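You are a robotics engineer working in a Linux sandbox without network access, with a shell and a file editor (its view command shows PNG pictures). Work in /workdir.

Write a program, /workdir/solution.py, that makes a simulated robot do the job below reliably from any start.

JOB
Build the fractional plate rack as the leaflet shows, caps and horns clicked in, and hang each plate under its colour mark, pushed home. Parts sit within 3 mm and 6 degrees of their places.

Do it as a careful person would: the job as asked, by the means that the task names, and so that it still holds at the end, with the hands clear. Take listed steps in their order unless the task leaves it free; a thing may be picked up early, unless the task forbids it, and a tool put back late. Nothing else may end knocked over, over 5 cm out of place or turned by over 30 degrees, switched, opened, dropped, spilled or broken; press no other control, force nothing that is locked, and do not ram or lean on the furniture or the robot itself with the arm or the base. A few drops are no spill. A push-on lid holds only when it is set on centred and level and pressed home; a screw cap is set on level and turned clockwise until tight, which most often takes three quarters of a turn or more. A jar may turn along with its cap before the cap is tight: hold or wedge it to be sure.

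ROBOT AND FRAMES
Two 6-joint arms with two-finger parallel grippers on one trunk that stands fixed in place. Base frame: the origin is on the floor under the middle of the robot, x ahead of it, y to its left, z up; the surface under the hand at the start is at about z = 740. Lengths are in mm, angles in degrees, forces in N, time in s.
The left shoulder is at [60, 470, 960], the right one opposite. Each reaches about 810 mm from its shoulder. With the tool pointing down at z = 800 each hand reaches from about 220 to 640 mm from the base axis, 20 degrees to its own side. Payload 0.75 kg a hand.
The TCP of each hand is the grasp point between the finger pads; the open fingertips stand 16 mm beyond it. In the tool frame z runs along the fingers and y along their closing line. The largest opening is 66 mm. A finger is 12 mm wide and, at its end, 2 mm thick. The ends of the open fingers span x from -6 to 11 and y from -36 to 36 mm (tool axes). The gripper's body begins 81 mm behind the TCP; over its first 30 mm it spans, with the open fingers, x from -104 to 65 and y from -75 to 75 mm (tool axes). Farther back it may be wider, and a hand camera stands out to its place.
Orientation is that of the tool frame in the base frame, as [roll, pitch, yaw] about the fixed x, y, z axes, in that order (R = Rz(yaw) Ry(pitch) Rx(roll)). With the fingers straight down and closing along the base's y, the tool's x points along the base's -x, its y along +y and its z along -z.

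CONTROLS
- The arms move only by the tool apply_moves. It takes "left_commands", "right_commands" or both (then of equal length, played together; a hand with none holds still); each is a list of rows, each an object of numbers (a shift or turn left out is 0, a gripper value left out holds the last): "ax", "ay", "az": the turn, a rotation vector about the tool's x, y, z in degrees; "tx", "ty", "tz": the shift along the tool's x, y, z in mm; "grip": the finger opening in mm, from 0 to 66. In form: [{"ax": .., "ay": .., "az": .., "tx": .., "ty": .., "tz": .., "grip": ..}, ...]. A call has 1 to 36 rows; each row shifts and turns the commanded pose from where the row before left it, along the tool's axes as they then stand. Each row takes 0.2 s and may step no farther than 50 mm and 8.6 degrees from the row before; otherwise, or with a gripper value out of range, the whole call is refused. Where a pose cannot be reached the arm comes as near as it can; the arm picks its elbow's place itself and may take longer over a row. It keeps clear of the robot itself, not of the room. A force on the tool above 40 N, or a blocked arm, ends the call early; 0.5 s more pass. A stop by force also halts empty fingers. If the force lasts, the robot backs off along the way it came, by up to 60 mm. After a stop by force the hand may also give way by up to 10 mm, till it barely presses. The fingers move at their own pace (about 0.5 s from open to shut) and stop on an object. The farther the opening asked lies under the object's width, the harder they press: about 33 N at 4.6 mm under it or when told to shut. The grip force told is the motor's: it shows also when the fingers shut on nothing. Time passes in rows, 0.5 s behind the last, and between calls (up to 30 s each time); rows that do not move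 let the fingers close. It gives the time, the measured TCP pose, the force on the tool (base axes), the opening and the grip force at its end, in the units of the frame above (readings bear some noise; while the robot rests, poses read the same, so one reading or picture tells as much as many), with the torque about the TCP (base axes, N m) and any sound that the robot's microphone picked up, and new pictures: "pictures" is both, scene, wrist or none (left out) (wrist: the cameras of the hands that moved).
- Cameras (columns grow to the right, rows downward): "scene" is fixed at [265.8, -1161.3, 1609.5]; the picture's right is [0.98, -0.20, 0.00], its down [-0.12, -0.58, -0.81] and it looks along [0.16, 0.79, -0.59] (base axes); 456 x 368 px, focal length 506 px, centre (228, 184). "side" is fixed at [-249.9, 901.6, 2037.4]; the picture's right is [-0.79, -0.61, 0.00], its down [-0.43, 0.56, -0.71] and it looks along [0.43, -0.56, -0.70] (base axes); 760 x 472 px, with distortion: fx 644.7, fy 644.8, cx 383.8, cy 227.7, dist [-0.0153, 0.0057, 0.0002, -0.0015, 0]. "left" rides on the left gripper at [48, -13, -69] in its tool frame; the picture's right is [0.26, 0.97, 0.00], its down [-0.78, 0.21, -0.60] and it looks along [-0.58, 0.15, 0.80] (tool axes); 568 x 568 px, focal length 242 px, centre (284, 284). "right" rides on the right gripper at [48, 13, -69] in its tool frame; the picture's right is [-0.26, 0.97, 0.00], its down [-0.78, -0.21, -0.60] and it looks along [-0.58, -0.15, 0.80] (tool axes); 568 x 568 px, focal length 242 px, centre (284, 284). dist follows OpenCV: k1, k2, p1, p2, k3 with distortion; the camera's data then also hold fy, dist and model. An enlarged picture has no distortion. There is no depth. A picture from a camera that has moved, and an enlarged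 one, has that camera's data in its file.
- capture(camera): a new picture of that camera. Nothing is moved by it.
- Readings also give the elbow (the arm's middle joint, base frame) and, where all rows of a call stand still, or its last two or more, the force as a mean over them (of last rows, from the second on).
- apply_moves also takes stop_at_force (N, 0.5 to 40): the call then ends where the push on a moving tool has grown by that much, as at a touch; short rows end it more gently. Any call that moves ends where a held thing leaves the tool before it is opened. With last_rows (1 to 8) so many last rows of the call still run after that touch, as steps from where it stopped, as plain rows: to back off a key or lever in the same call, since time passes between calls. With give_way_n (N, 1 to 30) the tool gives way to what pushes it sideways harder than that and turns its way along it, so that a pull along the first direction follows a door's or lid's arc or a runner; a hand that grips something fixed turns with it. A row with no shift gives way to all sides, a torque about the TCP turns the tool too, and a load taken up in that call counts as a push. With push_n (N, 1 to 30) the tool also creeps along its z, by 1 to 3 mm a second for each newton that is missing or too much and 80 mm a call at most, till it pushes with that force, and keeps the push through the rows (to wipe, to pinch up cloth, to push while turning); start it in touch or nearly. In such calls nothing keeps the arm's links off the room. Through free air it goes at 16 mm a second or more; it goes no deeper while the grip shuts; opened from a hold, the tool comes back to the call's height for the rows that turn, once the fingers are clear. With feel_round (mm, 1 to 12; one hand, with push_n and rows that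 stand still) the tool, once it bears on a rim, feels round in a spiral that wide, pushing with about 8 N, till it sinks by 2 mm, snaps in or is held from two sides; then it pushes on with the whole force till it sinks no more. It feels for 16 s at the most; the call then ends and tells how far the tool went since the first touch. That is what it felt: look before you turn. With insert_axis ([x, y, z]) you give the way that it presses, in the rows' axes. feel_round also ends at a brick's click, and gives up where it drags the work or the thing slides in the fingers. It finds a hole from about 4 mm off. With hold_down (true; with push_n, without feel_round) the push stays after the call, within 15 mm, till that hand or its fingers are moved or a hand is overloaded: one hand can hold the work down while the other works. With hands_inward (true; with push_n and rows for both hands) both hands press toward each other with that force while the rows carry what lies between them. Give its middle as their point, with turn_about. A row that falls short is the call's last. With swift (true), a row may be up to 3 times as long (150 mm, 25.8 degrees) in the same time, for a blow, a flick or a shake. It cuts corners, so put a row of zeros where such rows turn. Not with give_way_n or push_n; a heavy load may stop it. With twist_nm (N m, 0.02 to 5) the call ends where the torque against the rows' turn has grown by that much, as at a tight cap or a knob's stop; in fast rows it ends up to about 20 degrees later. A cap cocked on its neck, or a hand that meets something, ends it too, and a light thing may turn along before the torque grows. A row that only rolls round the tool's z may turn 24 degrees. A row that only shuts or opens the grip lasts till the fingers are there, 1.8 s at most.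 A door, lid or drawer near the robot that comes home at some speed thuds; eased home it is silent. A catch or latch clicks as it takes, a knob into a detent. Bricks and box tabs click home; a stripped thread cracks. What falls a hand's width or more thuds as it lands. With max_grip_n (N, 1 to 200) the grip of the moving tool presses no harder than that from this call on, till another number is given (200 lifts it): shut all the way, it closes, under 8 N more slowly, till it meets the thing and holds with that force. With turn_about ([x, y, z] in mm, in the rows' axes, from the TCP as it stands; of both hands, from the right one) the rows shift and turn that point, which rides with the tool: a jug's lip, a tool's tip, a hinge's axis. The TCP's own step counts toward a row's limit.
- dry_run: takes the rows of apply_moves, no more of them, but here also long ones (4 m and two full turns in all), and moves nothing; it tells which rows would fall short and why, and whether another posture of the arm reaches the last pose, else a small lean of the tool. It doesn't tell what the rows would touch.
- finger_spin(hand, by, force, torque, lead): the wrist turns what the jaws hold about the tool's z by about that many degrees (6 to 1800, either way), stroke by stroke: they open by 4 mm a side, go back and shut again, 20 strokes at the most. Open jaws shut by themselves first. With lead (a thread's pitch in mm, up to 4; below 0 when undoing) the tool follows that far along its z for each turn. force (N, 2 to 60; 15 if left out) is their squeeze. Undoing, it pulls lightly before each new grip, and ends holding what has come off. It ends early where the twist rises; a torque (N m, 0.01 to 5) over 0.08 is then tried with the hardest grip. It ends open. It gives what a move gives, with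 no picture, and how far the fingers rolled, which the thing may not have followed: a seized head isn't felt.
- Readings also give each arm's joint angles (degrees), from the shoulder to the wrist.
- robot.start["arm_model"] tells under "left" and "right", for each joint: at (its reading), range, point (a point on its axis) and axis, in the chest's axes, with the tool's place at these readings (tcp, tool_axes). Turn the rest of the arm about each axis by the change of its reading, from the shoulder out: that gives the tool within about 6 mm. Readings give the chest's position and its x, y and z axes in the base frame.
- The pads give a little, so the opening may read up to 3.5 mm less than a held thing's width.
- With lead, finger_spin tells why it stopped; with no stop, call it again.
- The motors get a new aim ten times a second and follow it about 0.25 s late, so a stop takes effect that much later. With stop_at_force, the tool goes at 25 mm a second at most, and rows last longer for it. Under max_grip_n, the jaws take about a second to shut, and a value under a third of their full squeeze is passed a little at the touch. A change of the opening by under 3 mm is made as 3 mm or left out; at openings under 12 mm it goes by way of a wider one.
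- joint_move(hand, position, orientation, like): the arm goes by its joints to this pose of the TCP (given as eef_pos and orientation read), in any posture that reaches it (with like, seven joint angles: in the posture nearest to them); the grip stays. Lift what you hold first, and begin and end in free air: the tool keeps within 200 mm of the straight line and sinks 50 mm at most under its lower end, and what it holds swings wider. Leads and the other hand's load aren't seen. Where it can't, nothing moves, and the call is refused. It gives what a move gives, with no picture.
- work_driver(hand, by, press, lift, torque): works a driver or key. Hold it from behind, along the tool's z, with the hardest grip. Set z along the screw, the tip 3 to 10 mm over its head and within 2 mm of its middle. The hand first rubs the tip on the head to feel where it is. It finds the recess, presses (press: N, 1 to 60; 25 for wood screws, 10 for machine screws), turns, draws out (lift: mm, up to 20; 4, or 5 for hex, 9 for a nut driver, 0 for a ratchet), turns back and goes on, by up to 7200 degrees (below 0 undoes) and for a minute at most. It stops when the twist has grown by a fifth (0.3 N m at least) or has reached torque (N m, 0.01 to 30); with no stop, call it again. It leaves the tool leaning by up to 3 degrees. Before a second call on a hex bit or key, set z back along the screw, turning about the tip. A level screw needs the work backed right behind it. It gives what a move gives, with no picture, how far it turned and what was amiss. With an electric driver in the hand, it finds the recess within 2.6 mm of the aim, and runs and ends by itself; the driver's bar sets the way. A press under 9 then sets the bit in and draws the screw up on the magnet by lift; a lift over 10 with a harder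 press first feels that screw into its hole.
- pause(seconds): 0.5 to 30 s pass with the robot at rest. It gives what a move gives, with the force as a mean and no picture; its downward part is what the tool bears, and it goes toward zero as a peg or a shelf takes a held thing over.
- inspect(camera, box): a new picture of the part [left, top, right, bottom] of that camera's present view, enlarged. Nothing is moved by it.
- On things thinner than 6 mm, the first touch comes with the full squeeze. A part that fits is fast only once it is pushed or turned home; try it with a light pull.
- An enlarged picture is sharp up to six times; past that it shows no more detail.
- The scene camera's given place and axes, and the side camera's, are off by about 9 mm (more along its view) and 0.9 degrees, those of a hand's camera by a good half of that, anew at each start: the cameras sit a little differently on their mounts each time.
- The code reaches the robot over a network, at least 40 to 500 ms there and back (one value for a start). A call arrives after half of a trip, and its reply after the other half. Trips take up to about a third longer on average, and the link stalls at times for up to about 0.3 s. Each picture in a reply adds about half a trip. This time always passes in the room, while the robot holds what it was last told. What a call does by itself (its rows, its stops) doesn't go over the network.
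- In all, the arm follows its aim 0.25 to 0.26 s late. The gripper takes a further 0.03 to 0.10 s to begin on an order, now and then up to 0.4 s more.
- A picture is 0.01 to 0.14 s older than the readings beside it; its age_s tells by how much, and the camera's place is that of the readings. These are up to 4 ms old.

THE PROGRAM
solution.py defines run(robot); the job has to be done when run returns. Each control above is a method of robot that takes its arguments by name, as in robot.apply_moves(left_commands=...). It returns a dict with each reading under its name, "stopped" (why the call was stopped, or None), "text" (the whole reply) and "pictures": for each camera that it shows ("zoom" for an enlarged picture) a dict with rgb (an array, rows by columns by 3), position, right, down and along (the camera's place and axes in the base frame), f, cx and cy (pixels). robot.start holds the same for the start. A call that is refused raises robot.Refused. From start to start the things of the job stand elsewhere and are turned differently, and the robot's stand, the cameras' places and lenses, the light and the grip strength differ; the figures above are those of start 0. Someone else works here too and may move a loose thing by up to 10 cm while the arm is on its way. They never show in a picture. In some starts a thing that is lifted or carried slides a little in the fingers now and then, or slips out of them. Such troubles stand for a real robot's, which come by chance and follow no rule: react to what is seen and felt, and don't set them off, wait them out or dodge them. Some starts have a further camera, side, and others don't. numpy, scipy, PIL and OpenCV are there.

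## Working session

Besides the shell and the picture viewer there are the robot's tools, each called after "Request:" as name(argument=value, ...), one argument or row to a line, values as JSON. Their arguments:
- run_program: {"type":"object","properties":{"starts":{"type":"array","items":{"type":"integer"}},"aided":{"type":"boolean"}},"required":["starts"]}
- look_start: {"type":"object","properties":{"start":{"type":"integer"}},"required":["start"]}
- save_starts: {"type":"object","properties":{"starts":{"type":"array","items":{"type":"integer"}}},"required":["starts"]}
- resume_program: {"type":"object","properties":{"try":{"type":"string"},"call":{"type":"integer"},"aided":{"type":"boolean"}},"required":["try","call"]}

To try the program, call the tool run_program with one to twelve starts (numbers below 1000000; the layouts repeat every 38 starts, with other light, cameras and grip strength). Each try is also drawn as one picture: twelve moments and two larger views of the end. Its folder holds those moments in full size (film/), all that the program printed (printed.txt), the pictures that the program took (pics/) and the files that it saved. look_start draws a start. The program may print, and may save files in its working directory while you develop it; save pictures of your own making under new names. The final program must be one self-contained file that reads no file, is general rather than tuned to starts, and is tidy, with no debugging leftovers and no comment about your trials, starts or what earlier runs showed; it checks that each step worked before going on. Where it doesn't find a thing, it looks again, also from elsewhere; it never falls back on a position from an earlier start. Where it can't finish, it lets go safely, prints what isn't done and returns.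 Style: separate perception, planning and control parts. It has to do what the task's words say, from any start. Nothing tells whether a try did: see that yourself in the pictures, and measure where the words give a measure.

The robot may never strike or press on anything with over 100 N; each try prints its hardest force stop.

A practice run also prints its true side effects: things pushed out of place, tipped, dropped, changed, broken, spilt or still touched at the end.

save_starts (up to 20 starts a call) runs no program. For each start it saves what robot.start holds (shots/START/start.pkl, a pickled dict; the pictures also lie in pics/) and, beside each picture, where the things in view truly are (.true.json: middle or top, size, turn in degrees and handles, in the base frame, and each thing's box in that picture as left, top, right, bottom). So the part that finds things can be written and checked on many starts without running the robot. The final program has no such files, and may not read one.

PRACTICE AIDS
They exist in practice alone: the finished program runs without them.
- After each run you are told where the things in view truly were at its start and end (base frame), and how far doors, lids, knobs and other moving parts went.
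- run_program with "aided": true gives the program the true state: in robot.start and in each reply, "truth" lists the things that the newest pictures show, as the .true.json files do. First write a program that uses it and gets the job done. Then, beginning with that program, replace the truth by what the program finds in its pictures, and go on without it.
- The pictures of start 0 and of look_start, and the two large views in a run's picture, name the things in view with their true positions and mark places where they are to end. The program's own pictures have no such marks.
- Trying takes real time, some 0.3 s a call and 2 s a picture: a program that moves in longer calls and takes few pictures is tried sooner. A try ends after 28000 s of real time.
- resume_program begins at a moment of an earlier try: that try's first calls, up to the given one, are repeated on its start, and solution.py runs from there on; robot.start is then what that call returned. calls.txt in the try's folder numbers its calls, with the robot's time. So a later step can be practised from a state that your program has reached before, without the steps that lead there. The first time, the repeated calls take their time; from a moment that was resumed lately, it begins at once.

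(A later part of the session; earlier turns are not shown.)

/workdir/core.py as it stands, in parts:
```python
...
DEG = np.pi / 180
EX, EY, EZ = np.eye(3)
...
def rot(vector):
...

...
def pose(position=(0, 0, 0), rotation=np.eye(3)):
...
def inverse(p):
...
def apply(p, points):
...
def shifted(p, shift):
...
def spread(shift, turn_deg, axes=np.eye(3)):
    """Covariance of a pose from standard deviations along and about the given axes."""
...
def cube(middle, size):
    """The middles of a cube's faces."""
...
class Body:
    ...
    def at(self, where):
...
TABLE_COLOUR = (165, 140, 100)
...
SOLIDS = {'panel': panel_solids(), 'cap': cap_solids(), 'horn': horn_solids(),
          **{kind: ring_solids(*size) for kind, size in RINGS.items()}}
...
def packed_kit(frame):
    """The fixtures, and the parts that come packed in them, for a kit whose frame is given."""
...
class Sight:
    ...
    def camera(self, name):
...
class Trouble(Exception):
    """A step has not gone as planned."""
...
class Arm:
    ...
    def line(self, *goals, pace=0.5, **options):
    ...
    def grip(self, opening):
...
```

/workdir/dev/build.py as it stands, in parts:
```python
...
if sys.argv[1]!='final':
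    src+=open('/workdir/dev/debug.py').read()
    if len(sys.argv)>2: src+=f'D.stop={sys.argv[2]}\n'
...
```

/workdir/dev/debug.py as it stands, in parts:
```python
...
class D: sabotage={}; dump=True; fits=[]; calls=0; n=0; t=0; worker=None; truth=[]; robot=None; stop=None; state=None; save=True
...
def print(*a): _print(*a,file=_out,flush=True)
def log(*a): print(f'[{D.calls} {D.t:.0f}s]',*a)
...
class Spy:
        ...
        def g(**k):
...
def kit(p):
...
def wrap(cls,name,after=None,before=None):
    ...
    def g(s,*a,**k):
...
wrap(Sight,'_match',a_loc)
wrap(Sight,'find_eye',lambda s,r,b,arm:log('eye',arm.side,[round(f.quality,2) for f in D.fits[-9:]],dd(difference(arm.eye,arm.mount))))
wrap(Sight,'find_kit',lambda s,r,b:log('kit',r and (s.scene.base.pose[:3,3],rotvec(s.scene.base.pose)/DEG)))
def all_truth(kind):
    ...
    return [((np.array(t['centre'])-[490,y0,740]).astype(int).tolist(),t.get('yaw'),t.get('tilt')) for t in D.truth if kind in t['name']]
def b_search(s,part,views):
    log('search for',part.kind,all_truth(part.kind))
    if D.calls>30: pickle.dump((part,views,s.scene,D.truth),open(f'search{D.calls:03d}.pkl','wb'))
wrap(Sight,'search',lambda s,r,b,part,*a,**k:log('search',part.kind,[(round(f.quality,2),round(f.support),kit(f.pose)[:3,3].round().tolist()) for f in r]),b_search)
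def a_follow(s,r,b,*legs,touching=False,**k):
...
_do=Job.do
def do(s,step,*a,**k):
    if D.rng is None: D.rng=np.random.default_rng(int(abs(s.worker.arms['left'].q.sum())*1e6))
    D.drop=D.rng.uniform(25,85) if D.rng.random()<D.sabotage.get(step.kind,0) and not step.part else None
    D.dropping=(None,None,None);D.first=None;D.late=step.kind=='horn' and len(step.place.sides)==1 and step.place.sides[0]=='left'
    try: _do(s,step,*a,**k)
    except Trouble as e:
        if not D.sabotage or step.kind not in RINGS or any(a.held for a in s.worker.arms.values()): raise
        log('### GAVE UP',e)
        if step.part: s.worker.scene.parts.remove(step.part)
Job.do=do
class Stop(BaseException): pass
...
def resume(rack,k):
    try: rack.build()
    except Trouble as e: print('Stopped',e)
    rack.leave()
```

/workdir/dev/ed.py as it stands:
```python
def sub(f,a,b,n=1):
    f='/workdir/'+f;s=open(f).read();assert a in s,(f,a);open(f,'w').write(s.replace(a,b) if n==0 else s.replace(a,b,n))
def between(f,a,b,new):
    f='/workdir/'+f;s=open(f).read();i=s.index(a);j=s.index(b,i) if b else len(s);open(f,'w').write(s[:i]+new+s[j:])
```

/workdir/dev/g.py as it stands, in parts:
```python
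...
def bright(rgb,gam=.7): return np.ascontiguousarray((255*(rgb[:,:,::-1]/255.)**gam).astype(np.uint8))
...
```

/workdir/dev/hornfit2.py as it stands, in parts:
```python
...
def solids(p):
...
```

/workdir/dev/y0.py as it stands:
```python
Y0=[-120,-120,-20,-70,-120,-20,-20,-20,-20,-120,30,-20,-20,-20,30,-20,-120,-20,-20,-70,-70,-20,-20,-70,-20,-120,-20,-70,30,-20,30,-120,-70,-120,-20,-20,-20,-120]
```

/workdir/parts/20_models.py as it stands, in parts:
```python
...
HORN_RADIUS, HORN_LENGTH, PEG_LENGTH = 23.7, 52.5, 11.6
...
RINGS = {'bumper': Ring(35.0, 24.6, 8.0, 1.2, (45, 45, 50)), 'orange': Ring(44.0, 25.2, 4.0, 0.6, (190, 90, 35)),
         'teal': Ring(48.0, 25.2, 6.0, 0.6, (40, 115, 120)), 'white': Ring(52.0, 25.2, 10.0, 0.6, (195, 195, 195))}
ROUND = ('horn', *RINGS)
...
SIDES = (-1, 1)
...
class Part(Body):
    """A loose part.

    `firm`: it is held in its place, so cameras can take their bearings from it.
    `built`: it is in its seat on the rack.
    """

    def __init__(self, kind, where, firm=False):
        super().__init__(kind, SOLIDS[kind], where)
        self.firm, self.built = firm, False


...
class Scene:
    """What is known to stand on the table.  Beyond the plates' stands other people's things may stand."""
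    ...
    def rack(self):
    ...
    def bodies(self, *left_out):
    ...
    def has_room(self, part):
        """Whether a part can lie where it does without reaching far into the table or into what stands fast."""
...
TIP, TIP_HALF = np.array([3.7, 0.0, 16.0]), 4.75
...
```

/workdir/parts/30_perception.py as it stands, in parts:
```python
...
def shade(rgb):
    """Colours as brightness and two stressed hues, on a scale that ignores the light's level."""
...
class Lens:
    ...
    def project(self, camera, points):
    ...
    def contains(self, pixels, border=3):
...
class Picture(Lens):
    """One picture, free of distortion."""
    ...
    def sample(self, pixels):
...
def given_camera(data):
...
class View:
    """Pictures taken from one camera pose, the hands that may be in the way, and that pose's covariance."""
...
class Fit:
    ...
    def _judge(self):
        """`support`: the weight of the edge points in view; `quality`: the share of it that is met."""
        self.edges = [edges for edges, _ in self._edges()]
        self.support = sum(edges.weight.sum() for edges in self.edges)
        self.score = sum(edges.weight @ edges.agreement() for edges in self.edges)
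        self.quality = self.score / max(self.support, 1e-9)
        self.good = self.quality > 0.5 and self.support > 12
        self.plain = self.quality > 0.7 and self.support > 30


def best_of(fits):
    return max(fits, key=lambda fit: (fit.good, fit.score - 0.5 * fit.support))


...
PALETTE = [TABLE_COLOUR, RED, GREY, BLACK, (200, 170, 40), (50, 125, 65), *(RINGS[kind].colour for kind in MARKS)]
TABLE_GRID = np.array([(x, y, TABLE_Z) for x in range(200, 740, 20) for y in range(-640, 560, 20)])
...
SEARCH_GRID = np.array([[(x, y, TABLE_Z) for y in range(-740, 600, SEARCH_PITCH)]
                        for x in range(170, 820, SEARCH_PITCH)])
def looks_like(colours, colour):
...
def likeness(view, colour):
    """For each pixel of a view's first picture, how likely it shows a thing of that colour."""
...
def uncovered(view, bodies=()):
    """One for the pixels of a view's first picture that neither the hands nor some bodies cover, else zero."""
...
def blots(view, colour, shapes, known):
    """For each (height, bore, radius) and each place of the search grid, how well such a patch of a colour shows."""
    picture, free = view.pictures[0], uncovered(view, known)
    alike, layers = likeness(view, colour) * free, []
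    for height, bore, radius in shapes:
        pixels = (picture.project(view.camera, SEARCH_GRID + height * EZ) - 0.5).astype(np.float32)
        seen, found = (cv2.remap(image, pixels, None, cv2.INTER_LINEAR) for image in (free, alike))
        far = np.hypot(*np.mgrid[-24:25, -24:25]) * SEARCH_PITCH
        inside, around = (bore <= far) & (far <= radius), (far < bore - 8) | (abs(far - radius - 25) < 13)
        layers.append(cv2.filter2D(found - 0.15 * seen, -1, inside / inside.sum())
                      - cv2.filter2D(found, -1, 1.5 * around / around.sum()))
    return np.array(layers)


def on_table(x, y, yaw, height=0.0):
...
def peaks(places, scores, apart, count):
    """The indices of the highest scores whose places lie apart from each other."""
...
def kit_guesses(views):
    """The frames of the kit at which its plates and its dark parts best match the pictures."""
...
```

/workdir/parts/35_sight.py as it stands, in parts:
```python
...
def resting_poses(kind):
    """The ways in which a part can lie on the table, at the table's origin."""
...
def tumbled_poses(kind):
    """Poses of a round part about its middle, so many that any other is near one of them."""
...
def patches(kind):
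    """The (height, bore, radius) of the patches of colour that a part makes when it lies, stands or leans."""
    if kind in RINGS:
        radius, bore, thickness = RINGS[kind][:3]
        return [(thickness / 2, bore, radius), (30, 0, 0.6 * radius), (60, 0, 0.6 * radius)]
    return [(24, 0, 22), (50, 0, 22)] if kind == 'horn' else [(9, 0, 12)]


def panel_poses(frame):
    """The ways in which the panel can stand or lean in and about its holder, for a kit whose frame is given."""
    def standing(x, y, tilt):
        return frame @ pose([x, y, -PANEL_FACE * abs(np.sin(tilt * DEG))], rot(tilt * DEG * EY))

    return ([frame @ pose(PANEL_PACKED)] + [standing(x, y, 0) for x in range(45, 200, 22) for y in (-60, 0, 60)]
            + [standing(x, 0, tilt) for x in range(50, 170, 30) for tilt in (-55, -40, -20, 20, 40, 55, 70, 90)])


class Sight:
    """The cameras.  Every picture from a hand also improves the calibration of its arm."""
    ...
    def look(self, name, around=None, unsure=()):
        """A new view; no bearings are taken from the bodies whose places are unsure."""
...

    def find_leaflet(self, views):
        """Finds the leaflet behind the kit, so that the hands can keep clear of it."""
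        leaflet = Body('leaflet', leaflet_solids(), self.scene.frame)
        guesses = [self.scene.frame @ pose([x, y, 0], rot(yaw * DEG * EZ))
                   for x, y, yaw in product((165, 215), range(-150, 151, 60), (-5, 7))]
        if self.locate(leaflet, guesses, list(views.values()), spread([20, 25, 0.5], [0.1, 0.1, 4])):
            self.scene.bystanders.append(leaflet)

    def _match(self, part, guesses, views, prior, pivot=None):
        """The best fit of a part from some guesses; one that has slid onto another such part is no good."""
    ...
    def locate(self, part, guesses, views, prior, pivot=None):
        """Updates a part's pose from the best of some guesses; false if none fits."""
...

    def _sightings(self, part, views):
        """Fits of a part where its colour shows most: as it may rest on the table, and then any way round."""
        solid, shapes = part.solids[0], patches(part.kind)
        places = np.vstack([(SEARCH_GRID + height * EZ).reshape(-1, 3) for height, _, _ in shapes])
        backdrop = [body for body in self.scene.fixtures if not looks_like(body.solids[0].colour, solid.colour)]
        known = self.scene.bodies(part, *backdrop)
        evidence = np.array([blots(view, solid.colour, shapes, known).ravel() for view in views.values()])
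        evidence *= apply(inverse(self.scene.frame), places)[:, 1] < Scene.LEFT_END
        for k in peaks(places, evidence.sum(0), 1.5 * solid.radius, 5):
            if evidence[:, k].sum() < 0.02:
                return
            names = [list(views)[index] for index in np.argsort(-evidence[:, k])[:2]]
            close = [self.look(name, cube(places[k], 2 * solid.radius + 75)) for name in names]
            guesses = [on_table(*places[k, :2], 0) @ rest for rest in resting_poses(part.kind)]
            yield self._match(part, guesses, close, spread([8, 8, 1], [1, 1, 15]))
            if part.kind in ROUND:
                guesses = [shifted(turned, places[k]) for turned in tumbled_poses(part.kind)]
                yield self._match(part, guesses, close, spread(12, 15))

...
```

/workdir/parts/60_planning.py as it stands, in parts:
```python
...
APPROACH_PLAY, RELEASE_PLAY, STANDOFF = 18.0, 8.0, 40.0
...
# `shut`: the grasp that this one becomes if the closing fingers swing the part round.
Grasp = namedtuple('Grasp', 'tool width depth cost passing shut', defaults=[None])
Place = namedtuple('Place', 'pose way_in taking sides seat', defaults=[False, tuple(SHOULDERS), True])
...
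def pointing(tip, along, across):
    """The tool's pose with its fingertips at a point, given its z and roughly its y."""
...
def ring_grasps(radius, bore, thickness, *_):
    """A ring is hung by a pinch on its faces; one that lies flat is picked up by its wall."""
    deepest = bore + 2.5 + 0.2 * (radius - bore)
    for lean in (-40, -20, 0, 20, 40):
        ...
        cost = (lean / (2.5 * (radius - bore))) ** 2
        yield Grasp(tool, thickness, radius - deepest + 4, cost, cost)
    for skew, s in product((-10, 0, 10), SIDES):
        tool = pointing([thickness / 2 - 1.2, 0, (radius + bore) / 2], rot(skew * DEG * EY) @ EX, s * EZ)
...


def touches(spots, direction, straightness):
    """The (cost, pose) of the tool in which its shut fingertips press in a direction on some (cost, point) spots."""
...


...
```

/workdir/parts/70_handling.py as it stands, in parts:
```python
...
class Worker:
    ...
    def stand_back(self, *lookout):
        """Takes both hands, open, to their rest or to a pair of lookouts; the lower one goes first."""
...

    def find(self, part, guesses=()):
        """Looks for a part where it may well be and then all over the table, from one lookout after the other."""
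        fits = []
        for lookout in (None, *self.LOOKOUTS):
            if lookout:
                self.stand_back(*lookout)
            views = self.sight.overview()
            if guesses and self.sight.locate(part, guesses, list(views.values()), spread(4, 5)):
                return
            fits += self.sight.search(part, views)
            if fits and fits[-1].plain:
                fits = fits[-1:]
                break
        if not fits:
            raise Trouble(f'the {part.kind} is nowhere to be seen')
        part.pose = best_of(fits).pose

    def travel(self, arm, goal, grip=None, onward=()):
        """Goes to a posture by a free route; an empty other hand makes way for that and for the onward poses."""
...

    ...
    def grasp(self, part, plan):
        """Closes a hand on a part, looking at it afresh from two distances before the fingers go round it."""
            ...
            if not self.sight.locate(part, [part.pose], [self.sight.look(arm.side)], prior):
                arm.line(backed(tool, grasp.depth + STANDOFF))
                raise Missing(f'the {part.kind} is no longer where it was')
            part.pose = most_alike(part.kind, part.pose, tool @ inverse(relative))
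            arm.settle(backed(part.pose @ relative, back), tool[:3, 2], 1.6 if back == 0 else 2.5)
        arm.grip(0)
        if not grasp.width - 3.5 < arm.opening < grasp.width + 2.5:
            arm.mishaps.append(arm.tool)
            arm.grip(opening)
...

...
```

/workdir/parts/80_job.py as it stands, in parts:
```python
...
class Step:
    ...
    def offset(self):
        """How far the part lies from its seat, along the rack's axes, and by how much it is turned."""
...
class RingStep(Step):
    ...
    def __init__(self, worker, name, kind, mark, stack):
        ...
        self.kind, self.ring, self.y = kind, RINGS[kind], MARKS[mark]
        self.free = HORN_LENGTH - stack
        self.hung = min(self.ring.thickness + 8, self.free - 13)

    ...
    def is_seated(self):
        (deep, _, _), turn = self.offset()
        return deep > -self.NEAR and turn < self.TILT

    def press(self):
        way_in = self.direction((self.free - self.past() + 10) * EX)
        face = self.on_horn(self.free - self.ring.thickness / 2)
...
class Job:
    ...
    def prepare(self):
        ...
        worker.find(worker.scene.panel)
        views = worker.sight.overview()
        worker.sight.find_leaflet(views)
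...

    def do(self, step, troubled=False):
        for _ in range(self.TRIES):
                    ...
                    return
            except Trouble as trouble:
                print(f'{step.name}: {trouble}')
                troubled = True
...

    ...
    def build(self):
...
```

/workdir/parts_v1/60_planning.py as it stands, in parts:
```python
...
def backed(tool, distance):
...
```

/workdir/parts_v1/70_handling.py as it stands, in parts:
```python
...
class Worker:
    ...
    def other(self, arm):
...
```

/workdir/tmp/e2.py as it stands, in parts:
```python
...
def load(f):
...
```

```bash
cd /workdir && cat > tmp/e.py <<'EOF'
from ed import *
# sight
between('parts/35_sight.py','    def _sightings',None,'''    def _sightings(self, part, guesses):
        """Fits of a part at some guesses and then where its colour shows most, at rest there or any way round."""
        solid, shapes = part.solids[0], patches(part.kind)
        if guesses:
            close = [self.look(name, cube(apply(guesses[0], solid.centre), 2 * solid.radius + 100)) for name in self.arms]
            yield self._match(part, guesses, close, spread(4, 5))
        views = self.overview()
        if part.kind == 'panel':
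            yield self._match(part, panel_poses(self.scene.frame), list(views.values()), spread([8, 20, 1], [0.5, 5, 4]))
            return
        places = np.vstack([(SEARCH_GRID + height * EZ).reshape(-1, 3) for height, _, _ in shapes])
        evidence = np.array([blots(view, solid.colour, shapes, self.scene.lookalikes(part)).ravel()
                             for view in views.values()])
        evidence *= apply(inverse(self.scene.frame), places)[:, 1] < Scene.LEFT_END
        for k in peaks(places, evidence.sum(0), 1.5 * solid.radius, 5):
            if evidence[:, k].sum() < 0.02:
                return
            names = [list(views)[index] for index in np.argsort(-evidence[:, k])[:2]]
            close = [self.look(name, cube(places[k], 2 * solid.radius + 75)) for name in names]
            guesses = [on_table(*places[k, :2], 0) @ rest for rest in resting_poses(part.kind)]
            yield self._match(part, guesses, close, spread([8, 8, 1], [1, 1, 15]))
            if part.kind in ROUND:
                guesses = [shifted(turned, places[k]) for turned in tumbled_poses(part.kind)]
                yield self._match(part, guesses, close, spread(12, 15))

    def search(self, part, guesses=()):
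        """Looks for a part till it is plainly seen; gives that fit, or else all that may be true."""
        fits = []
        for fit in self._sightings(part, guesses):
            if fit.good and (part.kind == 'panel' or self.scene.has_room(part.at(fit.pose))):
                if fit.plain:
                    return [fit]
                fits.append(fit)
        return fits
''')
sub('parts/35_sight.py',"    def find_leaflet(self, views):","    def find_leaflet(self):")
sub('parts/35_sight.py',"self.locate(leaflet, guesses, list(views.values()),","self.locate(leaflet, guesses, list(self.overview().values()),")
sub('parts/35_sight.py',"self.scene.lookalikes(part)","lookalikes(self.scene, part)")
sub('parts/35_sight.py','''def panel_poses(frame):''','''def lookalikes(scene, part):
    """The known bodies that might be taken for a part by their colour."""
    vivid = part.kind in ('orange', 'teal')
    return [body for body in scene.bodies(part) if body in scene.bystanders or (body in scene.parts and not vivid)
            or any(looks_like(solid.colour, part.solids[0].colour) for solid in body.solids)]


def panel_poses(frame):''')
between('parts/70_handling.py','    def find(self','    def travel(','''    def find(self, part, guesses=()):
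        """Looks for a part where it may well be and then all over the table, from one lookout after the other.

        If it is nowhere plainly seen, the best sighting is taken that has least often proved false.
        """
        fits = []
        for lookout in (None, *self.LOOKOUTS):
            if lookout:
                self.stand_back(*lookout)
            fits += self.sight.search(part, guesses)
            if fits and fits[-1].plain:
                break
        if not fits:
            raise Trouble(f'the {part.kind} is nowhere to be seen')
        part.pose = max(fits, key=lambda fit: (
            fit.plain, -sum(np.linalg.norm(fit.pose[:3, 3] - place) < 8 for place in part.missed), fit.merit)).pose

''')
sub('parts/30_perception.py',"        self.plain = ","        self.merit = self.score - 0.5 * self.support\n        self.plain = ")
sub('parts/30_perception.py',"(fit.good, fit.score - 0.5 * fit.support))","(fit.good, fit.merit))")
sub('parts/20_models.py',"        self.firm, self.built = firm, False","        self.firm, self.built, self.missed = firm, False, []")
sub('parts/20_models.py',"    `built`: it is in its seat on the rack.\n","    `built`: it is in its seat on the rack.\n    `missed`: the places at which a hand has reached for it in vain.\n")
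sub('parts/70_handling.py','''                arm.line(backed(tool, grasp.depth + STANDOFF))
''','''                part.missed.append(part.position)
                arm.line(backed(tool, grasp.depth + STANDOFF))
''')
sub('parts/70_handling.py','''        arm.grip(0)
        if not grasp.width - 3.5 < arm.opening < grasp.width + 2.5:
''','''        if grasp.shallow:
            arm.line(backed(part.pose @ relative, -1.5), pace=0.2, touching=True)
        arm.grip(0)
        if not grasp.width - 3.5 < arm.opening < grasp.width + 2.5:
            part.missed.append(part.position)
''')
sub('parts/60_planning.py',"""Grasp = namedtuple('Grasp', 'tool width depth cost passing shut', defaults=[None])""","""# `shallow`: the fingers get so little of the part that they go on till they touch what it lies on.
Grasp = namedtuple('Grasp', 'tool width depth cost passing shut shallow', defaults=[None, False])""")
between('parts/60_planning.py',"    for skew, s in product((-10, 0, 10), SIDES):","def touches(",'''    for (skew, lean), s in product(((-10, 0), (10, 0), *product([0], range(-60, 61, 15))), SIDES):
        tip = [thickness / 2 - 1.2 - TIP_HALF * abs(np.sin(lean * DEG)), 0, (radius + bore) / 2]
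        yield Grasp(pointing(tip, rot(np.array([0, skew, lean]) * DEG) @ EX, s * EZ), radius - bore, thickness + 6,
                    np.inf, 3 + abs(skew) / 5 + (lean / 20) ** 2, shallow=True)


''')
sub('parts/60_planning.py','one that lies flat is picked up','one that lies flat or leans on something is picked up')
# job
between('parts/80_job.py',"        views = worker.sight.overview()","    def do(self",'''        worker.sight.find_leaflet()
        for _ in range(2):
            fits = worker.sight.search(Part('cap', np.eye(4)))
            worker.scene.parts += [Part('cap', fit.pose) for fit in fits if fit.plain]

''')
sub('parts/80_job.py','''        (deep, _, _), turn = self.offset()
        return deep > -self.NEAR and turn < self.TILT

    def press(self):
''','''        """The cameras may see a ring a little short of its seat, so this counts less the oftener it was pressed."""
        (deep, _, _), turn = self.offset()
        return deep > -self.NEAR * np.clip(self.presses, 1, 3) and turn < self.TILT

    def press(self):
        self.presses += 1
''')
sub('parts/80_job.py',"        self.free = HORN_LENGTH - stack\n","        self.free, self.presses = HORN_LENGTH - stack, 0\n")
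sub('parts/80_job.py',"            except Trouble as trouble:\n                print(f'{step.name}","            except (Trouble, ValueError) as trouble:\n                print(f'{step.name}")
between('dev/debug.py','def b_search','wrap(Sight,\'search\'','''def b_search(s,part,*a):
    log('search for',part.kind,all_truth(part.kind))
_ov=Sight.overview
def overview(s):
    views=_ov(s)
    if D.calls>30: pickle.dump((D.searched,views,s.scene,D.truth),open(f'search{D.calls:03d}.pkl','wb'))
    return views
Sight.overview=overview
wrap(Sight,'search',None,lambda s,part,*a:setattr(D,'searched',part));D.searched=None
''')
sub('dev/debug.py',"    try: rack.build()","    for p in rack.worker.scene.parts: p.__dict__.setdefault('missed',[])\n    for p in rack.steps: p.__dict__.setdefault('presses',0)\n    try: rack.build()")
between('dev/debug.py',"    try: _do(s,step,*a,**k)","Job.do=do","    _do(s,step,*a,**k)\n")
sub('dev/debug.py',"round(f.quality,2),round(f.support),kit(f.pose)[:3,3].round().tolist()","round(float(f.quality),2),round(f.support),kit(f.pose)[:3,3].round().astype(int).tolist()")
sub('dev/debug.py',"[round(f.quality,2) for f in D.fits[-9:]]","round(float(max(f.quality for f in D.fits[-9:])),2)")
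EOF
./py tmp/e.py && ./py dev/build.py final && cat > tmp/t2.py <<'EOF'
from g import *
import glob
for f in sorted(sum((glob.glob(f'runs/0{r}_*/search*.pkl') for r in sys.argv[1:]),[])):
    part,views,scene,truth=pickle.load(open(f,'rb'))
    if part.kind not in ('orange','teal') or f[5:8]=='038' and int(f[-7:-4])>520: continue
    solid=part.solids[0];sh=patches(part.kind)
    E=np.array([blots(v,solid.colour,sh,lookalikes(scene,part)) for v in views.values()]).reshape(len(views),-1)
    P=np.vstack([(SEARCH_GRID+h*EZ).reshape(-1,3) for h,_,_ in sh]);F=inverse(scene.frame)
    S=E.sum(0)*(apply(F,P)[:,1]<460)
    T=[np.array(t['centre']) for t in truth if part.kind in t['name']]
    T=[t for t in T if min([np.linalg.norm(t-p.position) for p in scene.parts if p.kind==part.kind and p is not part]+[99])>12]
    print(f[5:],part.kind,[apply(F,t).round().astype(int).tolist() for t in T],'|',*[f"{apply(F,P[k]).round().astype(int).tolist()}{S[k]:.2f}{'*' if any(np.linalg.norm(P[k]-t)<35 for t in T) else ''}".replace(' ','') for k in peaks(P,S,1.5*solid.radius,3)])
EOF
./py tmp/t2.py 35 37 38 2>&1 | cut -c1-200 | head -24
```

```text
035_start10/search647.pkl teal [[-25, 369, 73]] | [7,354,3]0.45 [-21,398,60]0.31* [268,-62,60]0.00
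035_start10/search738.pkl teal [[-246, -491, 3]] | [328,-230,60]0.00 [272,-70,60]0.00 [264,54,60]0.00
035_start10/search757.pkl teal [[-246, -491, 3]] | [-247,-483,3]0.20* [-21,390,60]0.00 [320,-154,60]0.00
037_start2/search653.pkl teal [[-29, 237, 33]] | [321,-176,60]0.00 [321,-232,3]0.00 [313,-108,3]0.00
037_start2/search659.pkl teal [[-29, 237, 33]] | [313,-168,60]0.00 [273,-36,3]0.00 [309,-216,3]0.00
037_start2/search665.pkl teal [[-29, 237, 33]] | [-4,219,3]0.25 [-48,211,60]0.02 [277,-216,60]0.00
037_start2/search711.pkl teal [[147, 381, 3]] | [155,384,3]0.07* [285,-168,60]0.00 [313,-60,30]0.00
037_start2/search760.pkl teal [[-59, 228, 33]] | [-48,227,3]0.13* [293,-208,60]0.00 [269,-136,30]0.00
037_start2/search810.pkl teal [[147, 381, 3]] | [155,384,3]0.02* [321,-192,60]0.00 [321,-272,60]0.00
037_start2/search818.pkl teal [[147, 381, 3]] | [155,384,3]0.02* [317,-168,30]0.00 [265,-96,60]0.00
037_start2/search826.pkl teal [[147, 381, 3]] | [155,384,3]0.02* [285,-216,60]0.00 [221,-56,60]0.00
037_start2/search834.pkl teal [[147, 381, 3]] | [155,384,3]0.02* [273,-168,30]0.00 [273,-252,30]0.00
037_start2/search842.pkl teal [[147, 381, 3]] | [155,384,3]0.02* [321,-208,60]0.00 [317,-48,30]0.00
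037_start2/search850.pkl teal [[147, 381, 3]] | [155,384,3]0.02* [273,-168,30]0.00 [273,-272,30]0.00
037_start2/search858.pkl teal [[147, 381, 3]] | [155,384,3]0.02* [313,-200,30]0.00 [277,-84,60]0.00
038_start6/search487.pkl orange [[-42, 256, 48]] | [271,-179,30]0.02 [259,101,60]0.00 [283,-11,30]0.00
038_start6/search493.pkl orange [[-42, 256, 48]] | [-13,249,2]0.05 [275,125,30]0.00 [263,-55,30]0.00
038_start6/search501.pkl orange [[-42, 256, 48]] | [-13,225,2]0.03 [295,101,30]0.00 [243,65,60]0.00
038_start6/search509.pkl orange [[-42, 256, 48]] | [255,153,60]0.00 [303,101,30]0.00 [255,65,60]0.00
038_start6/search515.pkl orange [[-42, 256, 48]] | [267,101,60]0.00 [319,109,2]0.00 [295,165,30]0.00
```

```bash
cd /workdir && cat > tmp/t3.py <<'EOF'
from g import *
rows=[]
for f in sys.argv[1:]:
    part,views,scene,truth=pickle.load(open(f,'rb'));c=part.solids[0].colour
    T=[np.array(t['centre']) for t in truth if part.kind in t['name']]
    T=[t for t in T if min([np.linalg.norm(t-p.position) for p in scene.parts if p.kind==part.kind and p is not part]+[99])>12][0]
    row=[]
    for n,v in views.items():
        pic=v.pictures[0];p=pic.project(v.camera,T).astype(int);r=int(90*pic.f/np.linalg.norm(T-v.camera[:3,3]))
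        L=likeness(v,c);U=uncovered(v,lookalikes(scene,part))
        M=np.dstack([1-U,L,L*0])*255
        for im in (bright(pic.rgb,1),M.astype(np.uint8)):
            row.append(cv2.resize(cv2.getRectSubPix(im,(2*r,2*r),tuple(map(float,np.clip(p,-200,900)))),(180,180)))
    row+= [row[0]*0]*(8-len(row));rows.append(np.hstack(row))
cv2.imwrite('tmp/a.png',np.vstack(rows))
EOF
./py tmp/t3.py runs/037_start2/search{653,659,711,810}.pkl runs/038_start6/search{487,493}.pkl
```

```text
(no output)
```

View /workdir/tmp/a.png

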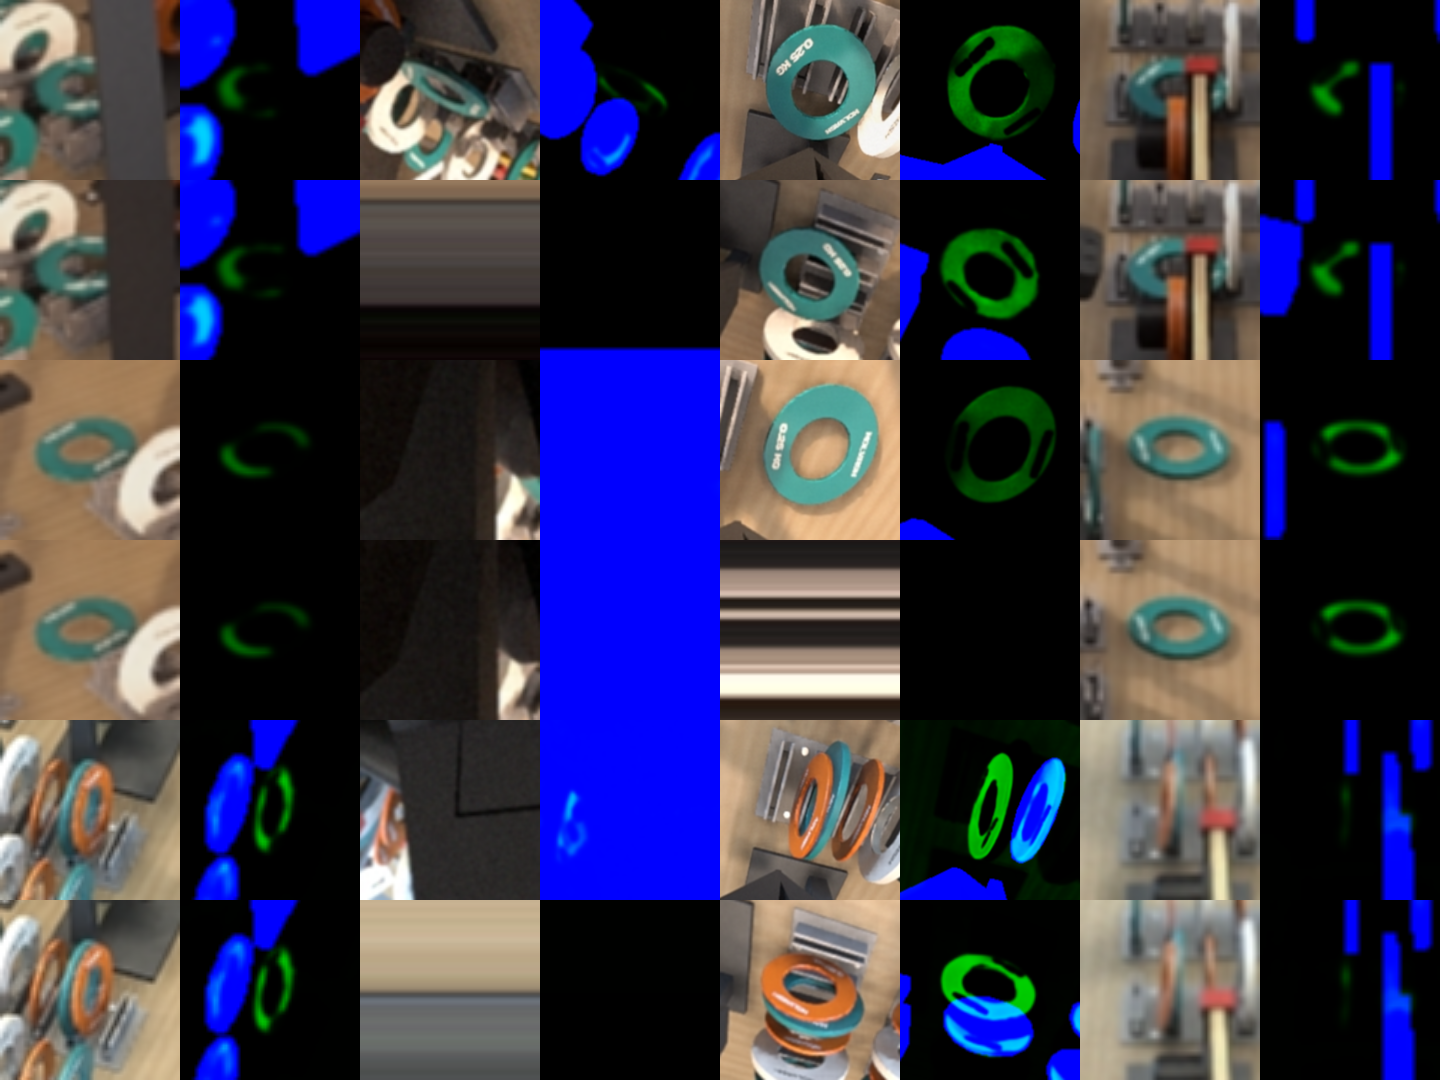

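```bash
cd /workdir && cat > tmp/t4.py <<'EOF'
from g import *
from y0 import Y0
import collections
D=collections.defaultdict(list)
for s in range(0,38,2):
    st=pickle.load(open(f'shots/{s}/start.pkl','rb'));_,parts=packed_kit(pose([490,Y0[s],740]))
    for n,d in st['pictures'].items():
        if n not in('left','side'): continue
        v=View(given_camera(d),[Picture(d)]);pic=v.pictures[0]
        px=pic.project(v.camera,TABLE_GRID);t=pic.sample(px[pic.contains(px)][None])[0];t=np.median(t[t[:,1]>=np.percentile(t[:,1],50)],0)
        sh=pic.shades-t+shade(TABLE_COLOUR)
        c=pic.project(v.camera,np.array([p.position for p in parts if p.kind=='teal']));lo=np.clip(c.min(0)-25,0,None).astype(int);hi=(c.max(0)+25).astype(int)
        R=sh[lo[1]:hi[1],lo[0]:hi[0]].reshape(-1,3);R=R[(R[:,1]<-.2)&(R[:,2]>.25)]
        if len(R)>30: D[n].append(np.median(R,0))
for n,v in D.items(): print(n,np.percentile(v,[10,50,90],axis=0).T)
print(shade(PALETTE))
part,views,scene,truth=pickle.load(open('runs/037_start2/search711.pkl','rb'));v=views['left'];pic=v.pictures[0]
px=pic.project(v.camera,TABLE_GRID);t=pic.sample(px[pic.contains(px)][None])[0];t=np.median(t[t[:,1]>=np.percentile(t[:,1],50)],0)
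p=pic.project(v.camera,np.array([[646+36,361,746.]]));print(pic.sample(p[None])-t+shade(TABLE_COLOUR),t,pic.rgb[int(p[0,1]),int(p[0,0])])
EOF
./py tmp/t4.py
```

```text
left [[ 7.73  7.85  7.97]
 [-0.6  -0.5  -0.45]
 [ 0.35  0.37  0.44]]
side [[ 7.77  8.01  8.33]
 [-0.53 -0.42 -0.27]
 [ 0.29  0.34  0.4 ]]
[[ 8.75  0.52  0.1 ]
 [ 7.89  1.29 -0.75]
 [ 7.87 -0.    0.  ]
 [ 6.76 -0.05 -0.03]
 [ 8.55  1.56  0.7 ]
 [ 7.93 -0.23  0.88]
 [ 8.15  1.61  0.03]
 [ 8.09 -1.02  0.54]
 [ 9.34 -0.    0.  ]]
[[[ 9.51 -0.49  0.59]]] [ 8.02  0.33 -0.01] [ 83 175 164]
```

```bash
cd /workdir && cat > tmp/e.py <<'EOF'
from ed import *
sub('parts/20_models.py',"(40, 115, 120)","(52, 108, 104)")
sub('parts/35_sight.py',"(30, 0, 0.6 * radius), (60, 0, 0.6 * radius)]","(32, 0, radius), (55, 0, radius)]")
sub('parts/30_perception.py',"found - 0.15 * seen","found - 0.06 * seen")
EOF
./py tmp/e.py && ./py dev/build.py final && sed -i "s/if part.kind not in ('orange','teal') or /if part.kind in ('panel',) or f[5:8]=='037' and 815<int(f[-7:-4])<900 or part.kind=='horn' and f[9:15] in('start3','start0') and int(f[-7:-4])>210 or /; s/solid=part.solids\[0\];/solid=part.solids[0];c=RINGS['teal'].colour if part.kind=='teal' else solid.colour;[setattr(x,'colour',RINGS['teal'].colour) for b in scene.parts for x in b.solids if tuple(x.colour)==(40,115,120)];/; s/blots(v,solid.colour/blots(v,c/" tmp/t2.py && ./py tmp/t2.py 32 35 37 38 2>&1 | cut -c1-170 | head -44
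cat > tmp/t5.py <<'EOF'
from g import *
from y0 import Y0
out=[]
for s in range(38):
    st=pickle.load(open(f'shots/{s}/start.pkl','rb'))
    V=[View(given_camera(d),[Picture(d)]) for n,d in st['pictures'].items() if n!='side']
    G=kit_guesses(V);out.append(next((k for k,g in enumerate(G) if np.linalg.norm(g[:2,3]-[490,Y0[s]])<45),-1))
print(out)
EOF
./py tmp/t5.py
```

```text
032_start10/search176.pkl horn [] | [-116,1,24]1.57 [-320,-227,24]0.49 [-32,-342,24]0.37
032_start34/search187.pkl horn [] | [33,-412,24]1.02 [125,-584,24]0.56 [-319,392,50]0.34
035_start0/search125.pkl horn [] | [108,-242,24]1.22 [63,146,24]0.57 [-145,214,50]0.51
035_start0/search135.pkl horn [] | [164,-294,24]1.27 [72,-378,24]0.52 [68,-270,24]0.45
035_start0/search147.pkl horn [] | [84,-170,24]1.01 [60,-294,24]0.75 [-61,162,50]0.46
035_start0/search188.pkl horn [] | [56,-198,50]0.63 [60,-318,50]0.38 [67,98,50]0.35
035_start0/search207.pkl horn [] | [80,-162,24]1.22 [-9,306,24]0.34 [171,454,50]0.32
035_start10/search085.pkl cap [[-127, -228, 7]] | [-128,-223,9]2.38* [-128,-195,9]0.10* [204,-234,9]0.00
035_start10/search397.pkl bumper [[57, -270, 9]] | [-51,-338,55]0.48 [76,-226,32]0.30 [-39,-394,4]0.28
035_start10/search426.pkl bumper [[57, -270, 9]] | [60,-262,4]0.61* [-67,-358,32]0.51 [68,-206,55]0.33
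035_start10/search647.pkl teal [[-25, 369, 73]] | [-5,366,32]0.89 [-13,434,55]0.03 [320,-274,32]0.00
035_start10/search738.pkl teal [[-246, -491, 3]] | [-247,-487,3]0.55* [-255,-427,55]0.33 [-319,-495,3]0.08
035_start10/search757.pkl teal [[-246, -491, 3]] | [-247,-483,3]1.00* [-251,-431,55]0.47 [-175,-475,3]0.01
035_start2/search158.pkl cap [[-29, -268, 7]] | [-23,-269,9]1.66* [265,-280,9]0.00 [297,-216,9]0.00
035_start2/search265.pkl horn [] | [62,-332,24]0.71 [37,-272,50]0.54 [44,176,50]0.45
035_start2/search328.pkl horn [] | [85,-256,24]0.61 [-36,195,50]0.33 [40,212,24]0.30
035_start2/search347.pkl horn [] | [85,-232,24]0.64 [-112,91,50]0.29 [-196,91,50]0.28
035_start2/search495.pkl bumper [[-18, 111, 46]] | [-328,255,55]0.25 [-172,263,55]0.25 [-50,-397,4]0.20
035_start2/search511.pkl bumper [[-18, 111, 46]] | [-50,-393,4]0.29 [-94,-381,32]0.20 [-128,255,32]0.16
037_start2/search653.pkl teal [[-29, 237, 33]] | [-20,239,32]0.59* [293,-16,32]0.00 [321,-168,3]0.00
037_start2/search659.pkl teal [[-29, 237, 33]] | [-20,239,32]0.60* [52,272,3]0.04 [313,-252,55]0.00
037_start2/search665.pkl teal [[-29, 237, 33]] | [-24,239,32]0.82* [52,268,3]0.05 [-16,151,3]0.05
037_start2/search711.pkl teal [[147, 381, 3]] | [155,384,3]0.86* [148,312,55]0.11 [317,-216,55]0.00
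037_start2/search760.pkl teal [[-59, 228, 33]] | [-48,231,3]0.43* [301,-248,55]0.00 [309,-176,32]0.00
037_start2/search810.pkl teal [[147, 381, 3]] | [155,384,3]0.55* [152,308,55]0.17 [83,420,55]0.03
037_start2/search923.pkl white [[122, 340, 10]] | [132,336,5]0.47* [-95,-137,55]0.11 [72,344,55]0.08
038_start6/search375.pkl bumper [[-43, -166, 46]] | [-101,-591,55]0.28 [-25,-391,4]0.28 [-317,69,55]0.13
038_start6/search391.pkl bumper [[-43, -166, 46]] | [-49,-383,32]0.24 [-45,197,55]0.09 [-33,-583,32]0.08
038_start6/search421.pkl bumper [[-43, -166, 46]] | [-81,-579,32]0.26 [-53,-391,4]0.23 [75,-575,32]0.22
038_start6/search487.pkl orange [[-42, 256, 48]] | [-25,245,32]0.14* [259,-179,32]0.10 [179,-171,55]0.04
038_start6/search493.pkl orange [[-42, 256, 48]] | [-13,249,2]0.22 [-53,257,55]0.16* [7,185,2]0.01
038_start6/search501.pkl orange [[-42, 256, 48]] | [-13,225,2]0.16 [-37,261,55]0.12* [263,101,55]0.00
038_start6/search509.pkl orange [[-42, 256, 48]] | [-29,245,32]0.11* [331,65,55]0.00 [263,101,32]0.00
038_start6/search515.pkl orange [[-42, 256, 48]] | [-9,269,2]0.17 [-49,257,55]0.16* [-9,201,2]0.02
[0, 0, 0, 0, 0, 0, 0, 0, 0, 0, 0, 0, 0, 0, 0, 0, 0, 0, 0, 0, 0, 0, 0, 0, 1, 0, 0, 0, 0, 0, 0, 0, 0, 0, 0, 0, 0, 0]
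```

```bash
cd /workdir && cat > tmp/e.py <<'EOF'
from ed import *
sub('dev/debug.py',"p.__dict__.setdefault('missed',[])","p.__dict__.setdefault('missed',[]);p.solids=SOLIDS[p.kind]")
EOF
./py tmp/e.py; cat > dev/sm <<'EOF'
#!/bin/bash
# sm RUN [start]: one line for each drop or trouble
dev/lg $1 0 9000 $2 | grep -E 'DROP|search [a-z]+ \[|^[a-zA-Z]|grasp|TEXT|REVIEW|AGAIN' | grep -vE 'heard: (thud|snap)$' | sed -E 's/ q\[.*//; s/ row [0-9]+ of [0-9]+//; s/^[a-z0-9 ]+: /!/; s/ has slipped from the fingers/ slip/; s/; the commanded.*//; s/grasp ([a-z]+) ([0-9.]+) ([lr])[a-z]+ w/g\3\2w/; s/search [a-z]+ /s/; s/, /,/g' | cut -c1-${3:-90} | tr '\n' ';' | sed 's/### /\n/g' | cut -c1-${4:-420}
echo
EOF
chmod +x dev/sm; SAB="dict(bumper=1,orange=1,teal=1,white=1)" ./py dev/build.py dev 19 32:2:6:19 32:6:6:19 32:23:6:19
```

```text
runs/032_start2 resume at call 228 437.6
runs/032_start6 resume at call 240 535.3
runs/032_start23 resume at call 236 376.9
```

Request:
resume_program(
  try="032_start2",
  call=228,
  aided=true,
)

```text
start 2: the program ran to its end; ended at 1950 s after 826 calls; force stops 0; side effects: none; picture: runs/039_start2/film.png
truly, at the start (base frame, mm): plywood back panel middle [595.0, -20.0, 796.0], turned -90.0 degrees; rubber bumper middle [415.0, -412.0, 779.0], turned -90.0 degrees; orange eighth-kilo plate middle [415.0, 243.0, 788.0], turned -90.0 degrees; orange eighth-kilo plate middle [487.0, 243.0, 788.0], turned -90.0 degrees; orange eighth-kilo plate middle [451.0, 363.0, 788.0], turned -90.0 degrees; orange eighth-kilo plate middle [523.0, 363.0, 788.0], turned -90.0 degrees; rubber bumper middle [451.0, -412.0, 779.0], turned -90.0 degrees; teal quarter-kilo plate middle [451.0, 242.0, 792.0], turned -90.0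 degrees; teal quarter-kilo plate middle [559.0, 242.0, 792.0], turned -90.0 degrees; teal quarter-kilo plate middle [415.0, 362.0, 792.0], turned -90.0 degrees; teal quarter-kilo plate middle [559.0, 362.0, 792.0], turned -90.0 degrees; rubber bumper middle [487.0, -411.0, 779.0], turned -90.0 degrees; white half-kilo plate middle [523.0, 242.0, 796.0], turned -90.0 degrees; white half-kilo plate middle [487.0, 362.0, 796.0], turned -90.0 degrees; channel cap middle [327.0, -202.0, 747.0], turned 48.0 degrees; channel cap middle [484.0, -283.0, 747.0], turned 16.0 degrees
truly, at the end (base frame, mm): plywood back panel middle [490.0, -20.0, 802.0], turned -90.0 degrees; rubber bumper middle [480.0, 92.0, 807.0], turned -91.0 degrees; orange eighth-kilo plate middle [474.0, 92.0, 806.0], turned -90.0 degrees; orange eighth-kilo plate middle [470.0, 92.0, 806.0], turned -90.0 degrees; orange eighth-kilo plate middle [466.0, 92.0, 806.0], turned -90.0 degrees; orange eighth-kilo plate middle [462.0, 92.0, 806.0], turned -90.0 degrees; rubber bumper middle [480.0, -20.0, 807.0], turned -90.0 degrees; teal quarter-kilo plate middle [473.0, -20.0, 806.0], turned 92.0 degrees; teal quarter-kilo plate middle [461.0, -20.0, 806.0], turned -90.0 degrees; teal quarter-kilo plate middle [455.0, -20.0, 806.0], turned 56.0 degrees; teal quarter-kilo plate middle [467.0, -20.0, 806.0], turned -90.0 degrees; rubber bumper middle [480.0, -132.0, 807.0], turned 89.0 degrees; white half-kilo plate middle [461.0, -132.0, 806.0], turned 92.0 degrees; white half-kilo plate middle [471.0, -132.0, 806.0], turned -91.0 degrees; channel cap middle [490.0, -187.0, 850.0], turned 90.0 degrees; channel cap middle [490.0, 147.0, 850.0], turned 89.0 degrees
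```

Request:
resume_program(
  try="032_start6",
  call=240,
  aided=true,
)

```text
start 6: the program ran to its end; ended at 1673 s after 754 calls; force stops 0; side effects: none; picture: runs/040_start6/film.png
truly, at the start (base frame, mm): plywood back panel middle [595.0, -20.0, 796.0], turned -90.0 degrees; rubber bumper middle [415.0, -412.0, 779.0], turned -90.0 degrees; orange eighth-kilo plate middle [415.0, 243.0, 788.0], turned -90.0 degrees; orange eighth-kilo plate middle [487.0, 243.0, 788.0], turned -90.0 degrees; orange eighth-kilo plate middle [451.0, 363.0, 788.0], turned -90.0 degrees; orange eighth-kilo plate middle [523.0, 363.0, 788.0], turned -90.0 degrees; rubber bumper middle [451.0, -412.0, 779.0], turned -90.0 degrees; teal quarter-kilo plate middle [451.0, 242.0, 792.0], turned -90.0 degrees; teal quarter-kilo plate middle [559.0, 242.0, 792.0], turned -90.0 degrees; teal quarter-kilo plate middle [415.0, 362.0, 792.0], turned -90.0 degrees; teal quarter-kilo plate middle [559.0, 362.0, 792.0], turned -90.0 degrees; rubber bumper middle [487.0, -412.0, 779.0], turned -90.0 degrees; white half-kilo plate middle [523.0, 242.0, 796.0], turned -90.0 degrees; white half-kilo plate middle [487.0, 362.0, 796.0], turned -90.0 degrees; channel cap middle [686.0, -204.0, 747.0], turned -134.0 degrees; channel cap middle [535.0, -505.0, 747.0], turned 17.0 degrees
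truly, at the end (base frame, mm): plywood back panel middle [490.0, -19.0, 802.0], turned -90.0 degrees; rubber bumper middle [480.0, 93.0, 807.0], turned 91.0 degrees; orange eighth-kilo plate middle [462.0, 93.0, 806.0], turned -92.0 degrees; orange eighth-kilo plate middle [474.0, 92.0, 806.0], turned -90.0 degrees; orange eighth-kilo plate middle [466.0, 92.0, 806.0], turned -90.0 degrees; orange eighth-kilo plate middle [470.0, 92.0, 806.0], turned -90.0 degrees; rubber bumper middle [480.0, -131.0, 807.0], turned -115.0 degrees; teal quarter-kilo plate middle [461.0, -19.0, 806.0], turned -90.0 degrees; teal quarter-kilo plate middle [473.0, -19.0, 806.0], turned -90.0 degrees; teal quarter-kilo plate middle [455.0, -19.0, 806.0], turned 90.0 degrees; teal quarter-kilo plate middle [467.0, -19.0, 806.0], turned -90.0 degrees; rubber bumper middle [480.0, -19.0, 807.0], turned -90.0 degrees; white half-kilo plate middle [471.0, -131.0, 806.0], turned -90.0 degrees; white half-kilo plate middle [489.0, 447.0, 792.0], turned -88.0 degrees; channel cap middle [490.0, -187.0, 850.0], turned -91.0 degrees; channel cap middle [490.0, 147.0, 850.0], turned 89.0 degrees
```

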